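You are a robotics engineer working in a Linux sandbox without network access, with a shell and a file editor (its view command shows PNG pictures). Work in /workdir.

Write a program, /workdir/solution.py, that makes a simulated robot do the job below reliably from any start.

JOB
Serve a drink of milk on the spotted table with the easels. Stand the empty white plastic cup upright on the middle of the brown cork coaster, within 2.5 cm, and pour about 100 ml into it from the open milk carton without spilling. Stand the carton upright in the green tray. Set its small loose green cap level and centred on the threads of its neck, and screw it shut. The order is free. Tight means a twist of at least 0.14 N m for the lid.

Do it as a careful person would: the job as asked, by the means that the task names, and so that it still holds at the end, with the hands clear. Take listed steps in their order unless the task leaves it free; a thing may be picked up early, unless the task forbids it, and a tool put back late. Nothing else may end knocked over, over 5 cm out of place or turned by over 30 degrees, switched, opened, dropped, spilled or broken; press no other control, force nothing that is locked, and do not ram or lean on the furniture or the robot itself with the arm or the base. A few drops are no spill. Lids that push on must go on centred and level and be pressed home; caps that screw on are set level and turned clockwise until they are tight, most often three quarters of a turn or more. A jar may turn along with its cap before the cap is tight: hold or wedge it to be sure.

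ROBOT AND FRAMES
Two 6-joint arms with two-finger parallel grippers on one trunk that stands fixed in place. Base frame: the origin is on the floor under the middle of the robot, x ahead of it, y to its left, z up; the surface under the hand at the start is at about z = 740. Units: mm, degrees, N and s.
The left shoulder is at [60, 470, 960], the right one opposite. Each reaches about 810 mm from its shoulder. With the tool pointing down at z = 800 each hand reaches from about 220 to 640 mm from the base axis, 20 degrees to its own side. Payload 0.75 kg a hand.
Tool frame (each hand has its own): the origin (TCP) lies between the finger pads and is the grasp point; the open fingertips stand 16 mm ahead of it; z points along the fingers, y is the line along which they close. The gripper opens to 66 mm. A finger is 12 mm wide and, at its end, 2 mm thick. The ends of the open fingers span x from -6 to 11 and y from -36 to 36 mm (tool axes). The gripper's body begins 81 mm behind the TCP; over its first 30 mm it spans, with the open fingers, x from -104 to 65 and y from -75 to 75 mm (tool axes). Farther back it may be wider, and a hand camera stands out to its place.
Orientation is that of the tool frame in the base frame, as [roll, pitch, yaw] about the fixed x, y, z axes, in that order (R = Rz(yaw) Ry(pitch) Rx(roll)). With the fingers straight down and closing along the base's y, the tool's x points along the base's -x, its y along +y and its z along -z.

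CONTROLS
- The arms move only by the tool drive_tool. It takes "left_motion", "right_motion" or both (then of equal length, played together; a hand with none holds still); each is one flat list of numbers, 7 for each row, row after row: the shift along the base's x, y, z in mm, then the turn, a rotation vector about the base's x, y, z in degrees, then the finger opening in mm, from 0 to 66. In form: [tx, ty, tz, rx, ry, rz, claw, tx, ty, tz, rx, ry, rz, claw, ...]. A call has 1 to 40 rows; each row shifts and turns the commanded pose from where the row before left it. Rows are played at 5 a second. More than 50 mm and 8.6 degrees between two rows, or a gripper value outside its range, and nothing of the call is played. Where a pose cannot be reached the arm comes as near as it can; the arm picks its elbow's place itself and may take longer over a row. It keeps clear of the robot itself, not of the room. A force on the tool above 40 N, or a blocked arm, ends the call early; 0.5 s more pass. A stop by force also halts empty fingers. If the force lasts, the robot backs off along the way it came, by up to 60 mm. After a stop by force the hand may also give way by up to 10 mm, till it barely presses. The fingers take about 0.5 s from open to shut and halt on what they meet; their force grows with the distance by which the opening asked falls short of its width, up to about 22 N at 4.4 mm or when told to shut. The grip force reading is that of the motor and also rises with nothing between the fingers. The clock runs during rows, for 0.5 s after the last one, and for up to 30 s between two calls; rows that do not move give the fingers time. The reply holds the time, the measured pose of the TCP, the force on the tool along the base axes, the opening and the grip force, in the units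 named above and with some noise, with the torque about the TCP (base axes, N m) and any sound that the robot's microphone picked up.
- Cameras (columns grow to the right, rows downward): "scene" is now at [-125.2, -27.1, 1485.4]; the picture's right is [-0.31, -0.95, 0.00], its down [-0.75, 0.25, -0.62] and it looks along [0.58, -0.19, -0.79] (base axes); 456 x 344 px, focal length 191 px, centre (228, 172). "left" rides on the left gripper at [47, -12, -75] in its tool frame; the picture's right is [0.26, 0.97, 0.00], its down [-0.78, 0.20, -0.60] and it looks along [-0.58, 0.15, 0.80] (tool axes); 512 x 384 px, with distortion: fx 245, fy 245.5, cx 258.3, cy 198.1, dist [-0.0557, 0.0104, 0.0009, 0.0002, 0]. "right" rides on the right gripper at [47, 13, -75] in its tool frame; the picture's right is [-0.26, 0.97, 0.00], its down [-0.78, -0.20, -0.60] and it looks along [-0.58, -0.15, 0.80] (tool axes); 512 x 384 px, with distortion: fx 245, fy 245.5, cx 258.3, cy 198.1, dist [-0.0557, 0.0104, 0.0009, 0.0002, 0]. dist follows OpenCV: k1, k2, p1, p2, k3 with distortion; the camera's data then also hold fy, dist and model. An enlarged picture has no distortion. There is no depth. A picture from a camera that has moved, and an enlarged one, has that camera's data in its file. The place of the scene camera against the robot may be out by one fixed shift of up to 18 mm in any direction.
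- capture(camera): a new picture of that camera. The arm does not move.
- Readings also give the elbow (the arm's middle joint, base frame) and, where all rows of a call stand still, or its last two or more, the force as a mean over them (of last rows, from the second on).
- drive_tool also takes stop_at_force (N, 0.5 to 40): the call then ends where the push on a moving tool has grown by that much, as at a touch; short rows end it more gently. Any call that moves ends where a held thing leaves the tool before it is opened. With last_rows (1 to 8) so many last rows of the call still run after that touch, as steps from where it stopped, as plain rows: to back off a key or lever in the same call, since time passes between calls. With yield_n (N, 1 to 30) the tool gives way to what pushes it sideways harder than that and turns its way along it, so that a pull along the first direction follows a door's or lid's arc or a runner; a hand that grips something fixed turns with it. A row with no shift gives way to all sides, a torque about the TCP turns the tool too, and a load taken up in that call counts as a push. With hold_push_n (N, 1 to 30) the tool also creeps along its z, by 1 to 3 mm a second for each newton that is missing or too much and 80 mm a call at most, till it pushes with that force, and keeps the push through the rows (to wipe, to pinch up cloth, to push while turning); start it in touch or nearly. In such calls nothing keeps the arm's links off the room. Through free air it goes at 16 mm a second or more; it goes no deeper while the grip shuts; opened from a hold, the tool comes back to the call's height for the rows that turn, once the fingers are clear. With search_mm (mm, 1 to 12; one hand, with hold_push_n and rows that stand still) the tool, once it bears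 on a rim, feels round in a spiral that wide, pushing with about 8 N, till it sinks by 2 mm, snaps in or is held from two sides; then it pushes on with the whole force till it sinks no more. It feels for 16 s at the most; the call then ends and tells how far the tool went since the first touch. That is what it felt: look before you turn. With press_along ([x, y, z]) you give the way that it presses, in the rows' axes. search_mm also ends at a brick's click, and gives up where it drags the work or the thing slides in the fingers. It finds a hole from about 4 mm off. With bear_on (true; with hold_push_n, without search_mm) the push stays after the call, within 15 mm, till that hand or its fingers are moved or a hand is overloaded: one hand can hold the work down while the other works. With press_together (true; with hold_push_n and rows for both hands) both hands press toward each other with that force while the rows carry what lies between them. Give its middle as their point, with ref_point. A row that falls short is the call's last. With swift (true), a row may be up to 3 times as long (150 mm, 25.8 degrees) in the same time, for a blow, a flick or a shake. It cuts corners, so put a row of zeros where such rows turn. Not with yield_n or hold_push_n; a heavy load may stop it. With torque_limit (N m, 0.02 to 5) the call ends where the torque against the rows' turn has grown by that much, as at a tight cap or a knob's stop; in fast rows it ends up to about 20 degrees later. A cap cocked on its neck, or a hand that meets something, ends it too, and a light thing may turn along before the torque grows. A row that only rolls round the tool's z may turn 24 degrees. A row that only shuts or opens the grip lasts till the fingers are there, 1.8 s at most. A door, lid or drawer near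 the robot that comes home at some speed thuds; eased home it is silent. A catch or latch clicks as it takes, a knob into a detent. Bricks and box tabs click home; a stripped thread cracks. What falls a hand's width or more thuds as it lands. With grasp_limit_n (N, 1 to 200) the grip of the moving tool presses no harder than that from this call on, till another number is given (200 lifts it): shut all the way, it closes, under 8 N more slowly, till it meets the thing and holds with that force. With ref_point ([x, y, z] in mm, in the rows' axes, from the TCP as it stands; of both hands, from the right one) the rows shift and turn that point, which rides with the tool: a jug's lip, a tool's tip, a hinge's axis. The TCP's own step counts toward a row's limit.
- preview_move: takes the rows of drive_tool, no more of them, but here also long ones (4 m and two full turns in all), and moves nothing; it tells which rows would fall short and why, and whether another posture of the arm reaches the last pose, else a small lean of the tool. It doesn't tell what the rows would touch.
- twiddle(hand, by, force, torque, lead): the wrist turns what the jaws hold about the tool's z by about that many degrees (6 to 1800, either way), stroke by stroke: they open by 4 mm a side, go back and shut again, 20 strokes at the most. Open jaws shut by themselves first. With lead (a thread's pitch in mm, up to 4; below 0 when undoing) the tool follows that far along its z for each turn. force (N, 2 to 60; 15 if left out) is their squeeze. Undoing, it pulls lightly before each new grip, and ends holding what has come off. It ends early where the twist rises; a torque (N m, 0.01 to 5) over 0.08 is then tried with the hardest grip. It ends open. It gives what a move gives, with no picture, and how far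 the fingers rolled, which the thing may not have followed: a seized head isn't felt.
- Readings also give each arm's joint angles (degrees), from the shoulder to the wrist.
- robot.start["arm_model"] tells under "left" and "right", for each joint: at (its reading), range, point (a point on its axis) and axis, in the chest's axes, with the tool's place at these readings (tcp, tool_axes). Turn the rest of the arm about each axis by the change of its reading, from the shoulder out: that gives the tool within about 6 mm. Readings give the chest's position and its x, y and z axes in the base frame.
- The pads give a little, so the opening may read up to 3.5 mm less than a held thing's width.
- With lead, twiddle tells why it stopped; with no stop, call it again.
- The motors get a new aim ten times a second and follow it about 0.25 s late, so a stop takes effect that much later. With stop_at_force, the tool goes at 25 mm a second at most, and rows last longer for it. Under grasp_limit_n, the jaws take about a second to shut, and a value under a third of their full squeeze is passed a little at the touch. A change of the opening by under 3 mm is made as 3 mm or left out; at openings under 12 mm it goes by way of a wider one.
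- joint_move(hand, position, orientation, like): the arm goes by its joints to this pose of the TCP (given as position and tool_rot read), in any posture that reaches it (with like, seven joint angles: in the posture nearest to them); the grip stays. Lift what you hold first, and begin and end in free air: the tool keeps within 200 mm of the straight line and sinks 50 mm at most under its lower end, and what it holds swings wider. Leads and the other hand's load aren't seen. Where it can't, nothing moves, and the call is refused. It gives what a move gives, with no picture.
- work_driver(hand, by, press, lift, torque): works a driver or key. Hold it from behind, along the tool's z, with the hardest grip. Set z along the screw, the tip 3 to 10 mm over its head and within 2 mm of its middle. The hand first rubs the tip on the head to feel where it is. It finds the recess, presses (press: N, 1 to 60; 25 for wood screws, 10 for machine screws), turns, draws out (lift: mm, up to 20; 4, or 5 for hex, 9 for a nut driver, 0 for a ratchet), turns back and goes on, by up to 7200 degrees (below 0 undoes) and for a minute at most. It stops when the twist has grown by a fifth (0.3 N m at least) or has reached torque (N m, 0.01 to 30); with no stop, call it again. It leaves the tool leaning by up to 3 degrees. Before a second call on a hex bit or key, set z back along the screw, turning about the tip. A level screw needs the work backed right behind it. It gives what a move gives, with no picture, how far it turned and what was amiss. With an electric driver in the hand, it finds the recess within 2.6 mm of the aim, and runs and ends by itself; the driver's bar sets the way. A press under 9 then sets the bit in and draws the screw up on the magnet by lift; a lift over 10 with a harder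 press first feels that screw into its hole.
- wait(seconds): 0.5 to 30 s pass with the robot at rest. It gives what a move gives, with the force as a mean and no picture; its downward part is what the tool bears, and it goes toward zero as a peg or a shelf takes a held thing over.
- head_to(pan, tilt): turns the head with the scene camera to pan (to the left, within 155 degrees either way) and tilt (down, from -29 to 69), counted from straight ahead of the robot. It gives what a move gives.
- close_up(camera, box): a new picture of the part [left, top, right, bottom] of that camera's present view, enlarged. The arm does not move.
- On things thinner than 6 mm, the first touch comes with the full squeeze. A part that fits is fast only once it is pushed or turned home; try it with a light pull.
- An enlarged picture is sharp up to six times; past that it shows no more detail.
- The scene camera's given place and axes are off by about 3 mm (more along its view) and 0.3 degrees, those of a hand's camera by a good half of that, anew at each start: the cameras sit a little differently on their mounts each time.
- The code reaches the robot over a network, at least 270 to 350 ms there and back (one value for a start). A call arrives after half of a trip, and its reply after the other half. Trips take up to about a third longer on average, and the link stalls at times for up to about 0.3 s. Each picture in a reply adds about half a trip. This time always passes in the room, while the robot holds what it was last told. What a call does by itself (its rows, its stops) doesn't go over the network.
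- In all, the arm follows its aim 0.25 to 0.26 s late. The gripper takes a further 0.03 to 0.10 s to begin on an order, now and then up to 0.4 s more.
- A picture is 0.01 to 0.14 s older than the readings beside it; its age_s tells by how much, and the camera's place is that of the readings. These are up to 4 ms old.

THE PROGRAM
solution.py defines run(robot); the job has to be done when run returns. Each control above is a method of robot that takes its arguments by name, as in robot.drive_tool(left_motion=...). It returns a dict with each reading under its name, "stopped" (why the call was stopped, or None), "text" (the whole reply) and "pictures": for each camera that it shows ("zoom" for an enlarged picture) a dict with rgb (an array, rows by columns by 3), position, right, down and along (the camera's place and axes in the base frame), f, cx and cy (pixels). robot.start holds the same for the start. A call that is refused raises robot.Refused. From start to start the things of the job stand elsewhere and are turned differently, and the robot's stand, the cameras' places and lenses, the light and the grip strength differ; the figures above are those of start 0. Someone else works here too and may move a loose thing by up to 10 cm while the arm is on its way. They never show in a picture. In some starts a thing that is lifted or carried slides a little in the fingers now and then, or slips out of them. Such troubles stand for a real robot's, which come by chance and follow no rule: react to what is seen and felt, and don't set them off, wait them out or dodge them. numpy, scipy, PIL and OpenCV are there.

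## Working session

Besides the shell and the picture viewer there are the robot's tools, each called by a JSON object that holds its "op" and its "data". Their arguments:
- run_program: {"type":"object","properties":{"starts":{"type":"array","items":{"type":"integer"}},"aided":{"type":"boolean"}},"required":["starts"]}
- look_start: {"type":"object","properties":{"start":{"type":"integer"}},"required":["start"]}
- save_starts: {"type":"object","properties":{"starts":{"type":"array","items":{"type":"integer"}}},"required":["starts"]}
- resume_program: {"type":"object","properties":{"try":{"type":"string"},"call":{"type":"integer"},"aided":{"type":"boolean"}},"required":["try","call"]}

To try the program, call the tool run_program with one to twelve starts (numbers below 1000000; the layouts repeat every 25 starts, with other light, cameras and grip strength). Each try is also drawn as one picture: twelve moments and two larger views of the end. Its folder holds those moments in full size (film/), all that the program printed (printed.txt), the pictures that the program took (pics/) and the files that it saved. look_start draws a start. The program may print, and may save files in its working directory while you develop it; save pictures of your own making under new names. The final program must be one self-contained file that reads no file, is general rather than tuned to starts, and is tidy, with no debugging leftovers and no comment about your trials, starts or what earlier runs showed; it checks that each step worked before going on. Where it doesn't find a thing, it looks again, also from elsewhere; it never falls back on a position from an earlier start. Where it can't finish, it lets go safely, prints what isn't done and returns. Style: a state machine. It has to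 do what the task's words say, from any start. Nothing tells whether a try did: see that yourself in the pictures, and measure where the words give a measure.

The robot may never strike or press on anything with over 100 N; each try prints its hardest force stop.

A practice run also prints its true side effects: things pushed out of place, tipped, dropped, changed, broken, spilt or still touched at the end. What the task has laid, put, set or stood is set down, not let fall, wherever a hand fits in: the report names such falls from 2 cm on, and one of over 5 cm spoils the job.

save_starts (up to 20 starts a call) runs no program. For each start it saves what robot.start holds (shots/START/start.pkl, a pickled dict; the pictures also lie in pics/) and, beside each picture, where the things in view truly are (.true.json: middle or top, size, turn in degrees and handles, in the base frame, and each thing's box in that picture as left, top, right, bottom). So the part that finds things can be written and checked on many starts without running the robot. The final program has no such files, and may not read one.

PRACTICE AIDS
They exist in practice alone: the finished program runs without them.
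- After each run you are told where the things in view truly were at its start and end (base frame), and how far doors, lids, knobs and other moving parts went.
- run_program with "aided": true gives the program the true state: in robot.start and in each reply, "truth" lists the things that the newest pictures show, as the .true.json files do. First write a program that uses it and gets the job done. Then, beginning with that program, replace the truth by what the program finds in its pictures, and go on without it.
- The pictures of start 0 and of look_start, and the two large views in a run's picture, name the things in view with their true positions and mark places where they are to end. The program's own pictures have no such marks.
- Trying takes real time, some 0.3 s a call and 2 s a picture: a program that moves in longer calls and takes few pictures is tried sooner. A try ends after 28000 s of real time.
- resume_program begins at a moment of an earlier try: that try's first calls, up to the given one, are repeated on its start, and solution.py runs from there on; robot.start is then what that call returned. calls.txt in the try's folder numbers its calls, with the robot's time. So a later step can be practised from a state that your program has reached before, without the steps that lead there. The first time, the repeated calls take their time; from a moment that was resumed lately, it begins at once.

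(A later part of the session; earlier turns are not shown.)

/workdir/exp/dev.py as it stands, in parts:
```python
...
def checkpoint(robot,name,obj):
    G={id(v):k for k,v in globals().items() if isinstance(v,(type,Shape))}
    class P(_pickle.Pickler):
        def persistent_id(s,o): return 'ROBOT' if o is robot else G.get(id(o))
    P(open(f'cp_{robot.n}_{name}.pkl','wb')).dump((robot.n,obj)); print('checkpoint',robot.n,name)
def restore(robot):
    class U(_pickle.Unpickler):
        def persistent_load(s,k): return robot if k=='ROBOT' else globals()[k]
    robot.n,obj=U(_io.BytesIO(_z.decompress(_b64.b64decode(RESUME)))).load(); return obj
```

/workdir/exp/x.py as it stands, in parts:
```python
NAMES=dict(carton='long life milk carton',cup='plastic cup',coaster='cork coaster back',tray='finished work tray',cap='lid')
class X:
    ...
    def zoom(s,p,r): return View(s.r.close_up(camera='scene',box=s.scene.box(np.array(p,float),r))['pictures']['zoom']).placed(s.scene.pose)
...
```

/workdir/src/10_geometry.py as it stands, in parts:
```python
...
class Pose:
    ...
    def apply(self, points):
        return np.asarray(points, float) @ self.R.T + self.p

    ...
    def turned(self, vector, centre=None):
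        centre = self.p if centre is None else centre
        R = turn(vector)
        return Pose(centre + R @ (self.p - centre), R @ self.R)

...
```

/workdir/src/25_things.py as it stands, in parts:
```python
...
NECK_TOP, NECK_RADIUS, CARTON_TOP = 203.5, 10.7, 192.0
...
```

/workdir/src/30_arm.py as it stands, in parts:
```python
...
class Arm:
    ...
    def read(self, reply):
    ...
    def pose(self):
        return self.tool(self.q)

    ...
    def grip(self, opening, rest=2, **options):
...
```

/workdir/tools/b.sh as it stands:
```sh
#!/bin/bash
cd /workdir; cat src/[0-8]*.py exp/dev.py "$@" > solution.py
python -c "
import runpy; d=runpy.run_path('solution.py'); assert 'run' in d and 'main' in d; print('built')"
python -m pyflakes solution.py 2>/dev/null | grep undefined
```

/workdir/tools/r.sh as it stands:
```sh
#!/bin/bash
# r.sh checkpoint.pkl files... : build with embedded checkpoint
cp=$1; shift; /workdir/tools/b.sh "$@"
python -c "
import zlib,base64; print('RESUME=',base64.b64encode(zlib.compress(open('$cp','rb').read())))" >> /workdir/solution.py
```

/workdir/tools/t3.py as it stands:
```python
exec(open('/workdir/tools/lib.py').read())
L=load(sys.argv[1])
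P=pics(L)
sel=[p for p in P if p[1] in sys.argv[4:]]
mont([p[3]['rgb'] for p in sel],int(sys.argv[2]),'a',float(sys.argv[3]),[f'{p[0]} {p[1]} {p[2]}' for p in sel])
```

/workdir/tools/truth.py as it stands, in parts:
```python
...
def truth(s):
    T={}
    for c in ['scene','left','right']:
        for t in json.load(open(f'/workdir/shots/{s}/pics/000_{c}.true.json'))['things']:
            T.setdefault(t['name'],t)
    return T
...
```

View /workdir/view/a.png

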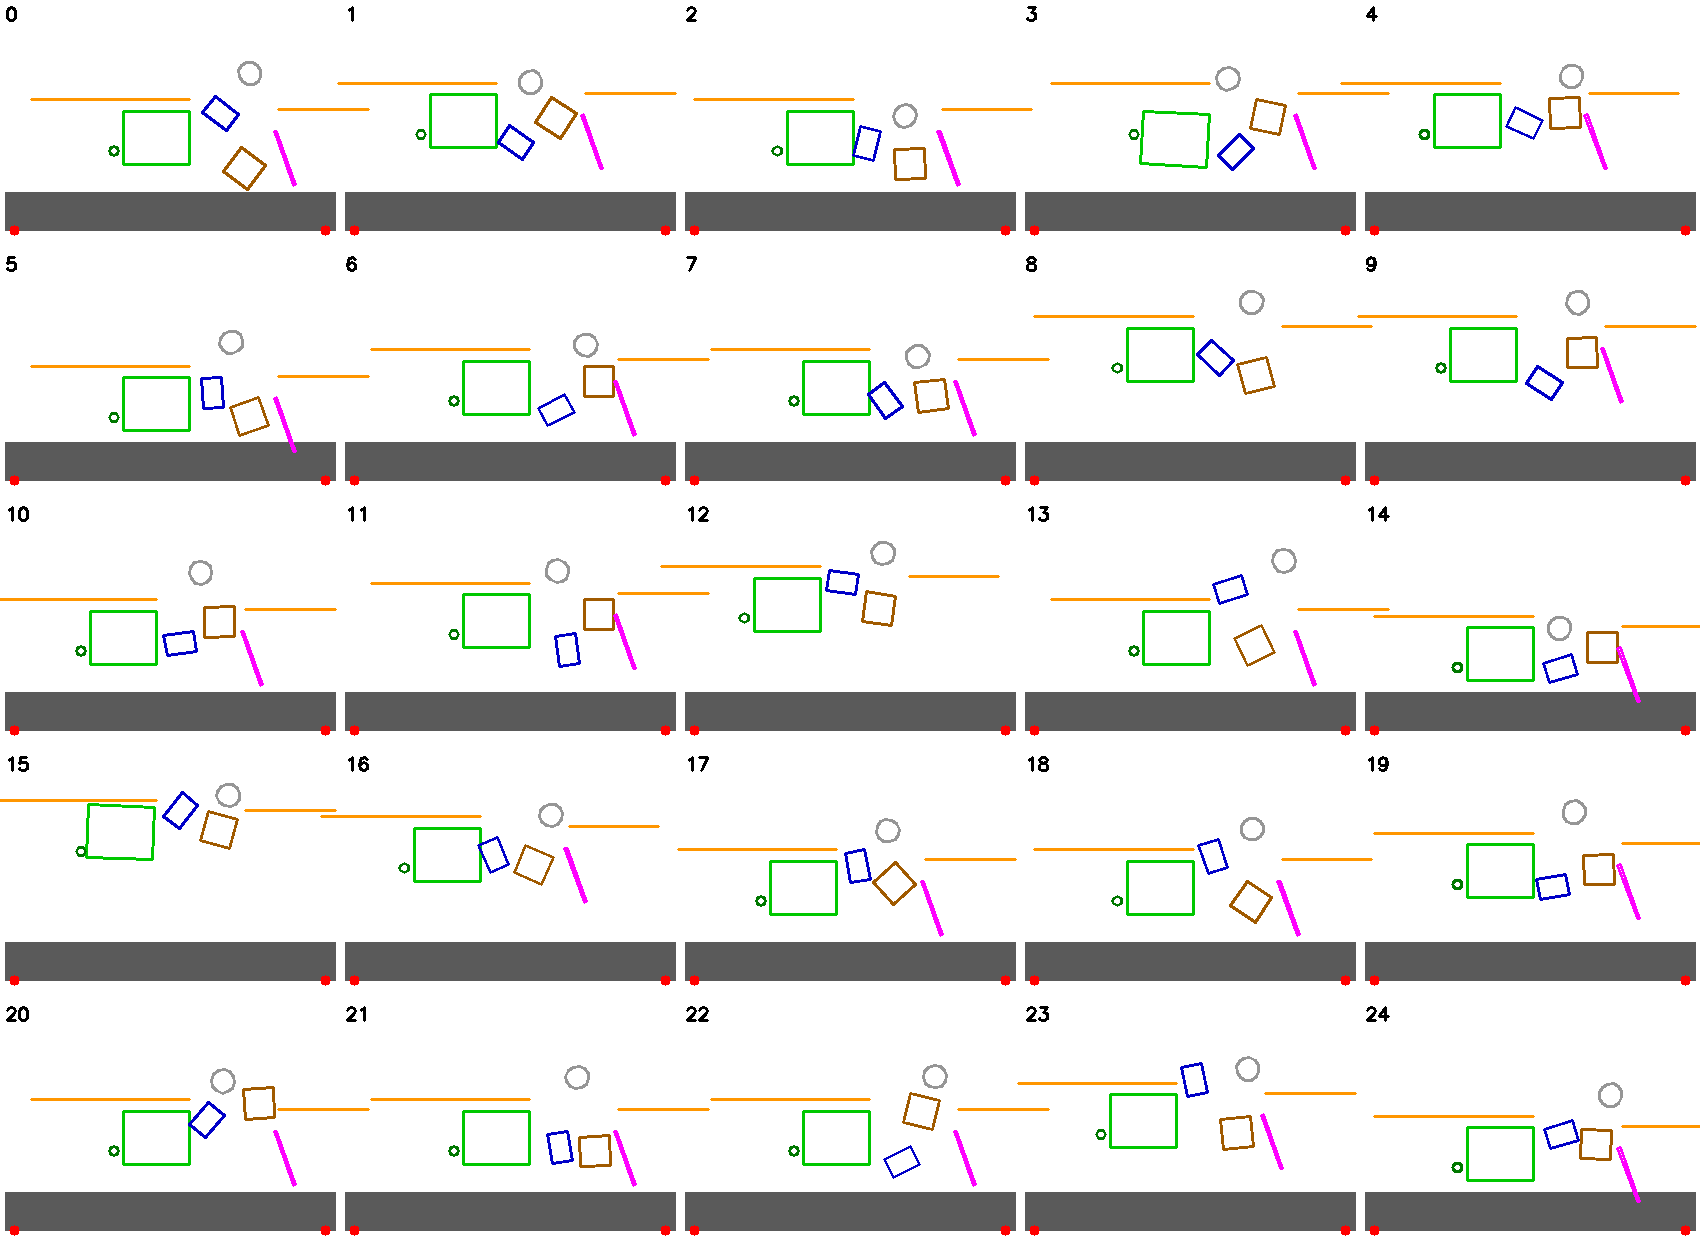

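```bash
cd /workdir && cat > exp/e11.py <<'E'
def tr(x,n):
    t=x.r.truth[NAMES[n]]; return t['centre'],t['yaw'],t['tilt']
def main(robot):
    x,c,hc,inv=restore(robot); L,R=x.L,x.R; robot.tag='shot'
    def roll(by,step,claw,**o):
        z=L.command.R[:,2]; n=int(abs(by)/step+.5); rows=[0,0,0,*(z*np.sign(by)*step),claw]*n+[0,0,0,0,0,0,claw]*2
        r=robot.drive_tool(left_motion=[float(v) for v in rows],**o); L.read(r)
        L.command=L.read_pose if r['stopped'] else L.command.turned(z*np.sign(by)*step*n)
        x.zoom(c.apply([0,0,NECK_TOP+10]),60)
        print(by,'q5',round(L.read_q[5],1),'Tz',r['left_ft_torque'][2],'F',L.force,'open',L.opening,r['left_grip_force'],L.pose.p,tr(x,'cap'),tr(x,'carton')[1])
    roll(96,8,0,grasp_limit_n=15); roll(120,8,0,torque_limit=.2)
    L.grip(36); roll(-240,20,36); L.grip(0); 
    for i in range(5): roll(16,8,0,torque_limit=.2)
    roll(160,8,0,torque_limit=.2)
    checkpoint(robot,'tight',(x,c,hc,inv))
    L.grip(0,grasp_limit_n=200)
    for i in range(4): roll(8,4,0)
E
tools/r.sh runs/018_start0/cp_212_on.pkl exp/x.py exp/e11.py
```

```text
built
```

{"op": "resume_program", "data": {"try": "018_start0", "call": 212, "aided": true}}

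```text
start 0: the program ran to its end; ended at 380 s after 29 calls; force stops 0; side effects: long life carton is still touched; long life carton/cap is still touched; picture: runs/021_start0/film.png
truly, at the start (base frame, mm): plastic cup middle [535.0, -242.0, 782.0], turned 17.0 degrees; cork coaster back middle [247.0, -226.0, 742.0], turned 144.0 degrees; long life milk carton middle [414.0, -154.0, 842.0], turned 52.0 degrees; finished tray top [340.0, 40.0, 744.0], turned -90.0 degrees; finished work tray middle [340.0, 40.0, 752.0], turned -90.0 degrees; lid middle [300.0, 170.0, 745.0], turned -180.0 degrees; near table easel board middle [573.0, 178.0, 909.0], turned to 56.2 degrees (shut 20.0, open 80.0); flower painting middle [539.0, 228.0, 885.0], turned -90.0 degrees; coloured pencil middle [278.0, -349.0, 744.0], turned -160.0 degrees; pencil sketch middle [405.0, -225.0, 740.0], its own corners [[396.0, -43.0, 740.0], [231.0, -173.0, 740.0], [414.0, -407.0, 741.0], [579.0, -277.0, 740.0]], 100% lying open; blank canvas middle [554.0, -582.0, 952.0], turned -90.0 degrees; far table easel board middle [543.0, -572.0, 909.0], turned to 56.2 degrees (shut 20.0, open 80.0)
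truly, at the end (base frame, mm): plastic cup middle [249.0, -229.0, 786.0], turned 28.0 degrees; cork coaster back middle [247.0, -227.0, 742.0], turned 143.0 degrees; long life milk carton middle [329.0, 60.0, 847.0], turned 90.0 degrees; lid middle [327.0, 65.0, 947.0], turned -90.0 degrees; finished work tray middle [340.0, 40.0, 752.0], turned -90.0 degrees; near table easel board middle [573.0, 178.0, 909.0], turned to 56.2 degrees (shut 20.0, open 80.0); flower painting middle [539.0, 228.0, 885.0], turned -90.0 degrees; pencil sketch middle [405.0, -225.0, 740.0], its own corners [[396.0, -43.0, 740.0], [231.0, -173.0, 740.0], [414.0, -407.0, 741.0], [579.0, -277.0, 740.0]], 100% lying open; coloured pencil middle [278.0, -349.0, 744.0], turned -160.0 degrees
truly, parts that move: near table easel board turns from 20 (shut) to 80 (open) degrees: 56.2 at the start, 56.2 to 56.2 on the way, 56.2 at the end; far table easel board turns from 20 (shut) to 80 (open) degrees: 56.2 at the start, 56.2 to 56.2 on the way, 56.2 at the end
96 q5 -35.6 Tz 0.02 F [ 3.8 -9.5 12.5] open 26.2 13.0 [338.4  56.3 964.6] ([333.0, 57.0, 947.0], 84.0, 0) 90.0
120 q5 -155.8 Tz 0.06 F [-5.   4.1  4.3] open 26.2 13.3 [338.4  57.9 963.2] ([334.0, 57.0, 946.0], -36.0, 0) 90.0
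-240 q5 83.6 Tz -0.02 F [-1.7  1.5  1.3] open 36.3 0.0 [340.3  60.2 957.4] ([333.0, 57.0, 946.0], -36.0, 0) 90.0
16 q5 68.2 Tz 0.03 F [-3.   3.2  1.1] open 26.5 14.6 [340.1  59.2 957. ] ([332.0, 59.0, 946.0], -52.0, 1) 90.0
16 q5 52.7 Tz 0.12 F [-1.7  1.9  1.4] open 26.5 14.4 [339.9  59.  956.9] ([331.0, 59.0, 946.0], -67.0, 1) 90.0
16 q5 36.8 Tz 0.2 F [-5.3  6.3  0.1] open 26.5 14.5 [339.8  58.8 956.8] ([332.0, 60.0, 946.0], -83.0, 1) 90.0
16 q5 21.1 Tz 0.28 F [-1.3  0.   2.1] open 26.2 11.7 [339.2  58.2 956.7] ([331.0, 60.0, 946.0], -90.0, 1) 90.0
16 q5 5.2 Tz 0.3 F [-2.1  0.6  2.1] open 26.7 12.4 [338.8  58.7 956.8] ([333.0, 60.0, 946.0], -90.0, 1) 90.0
160 q5 -155.0 Tz 0.19 F [ 0.4 -1.5  1.8] open 25.0 11.2 [340.4  57.9 956.7] ([329.0, 62.0, 946.0], -90.0, 2) 90.0
checkpoint 232 tight
8 q5 -162.6 Tz 0.35 F [ 0.1 -2.8  2.3] open 23.7 19.8 [339.7  57.5 956.9] ([328.0, 63.0, 946.0], -90.0, 2) 90.0
8 q5 -170.6 Tz 0.32 F [-4.1  3.9 -0. ] open 22.3 21.6 [339.4  57.  957.4] ([327.0, 65.0, 946.0], -90.0, 3) 90.0
8 q5 -173.9 Tz 0.28 F [-4.5  5.4 -0.4] open 21.6 19.9 [338.9  56.6 957.3] ([327.0, 65.0, 947.0], -90.0, 3) 90.0
8 q5 -173.9 Tz 0.27 F [-4.4  5.8 -0.2] open 21.6 19.9 [338.9  56.6 957.3] ([327.0, 65.0, 947.0], -90.0, 3) 90.0
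```

```bash
cd /workdir && python tools/t3.py 015 4 0.8 cal shot
```

```text
(no output)
```

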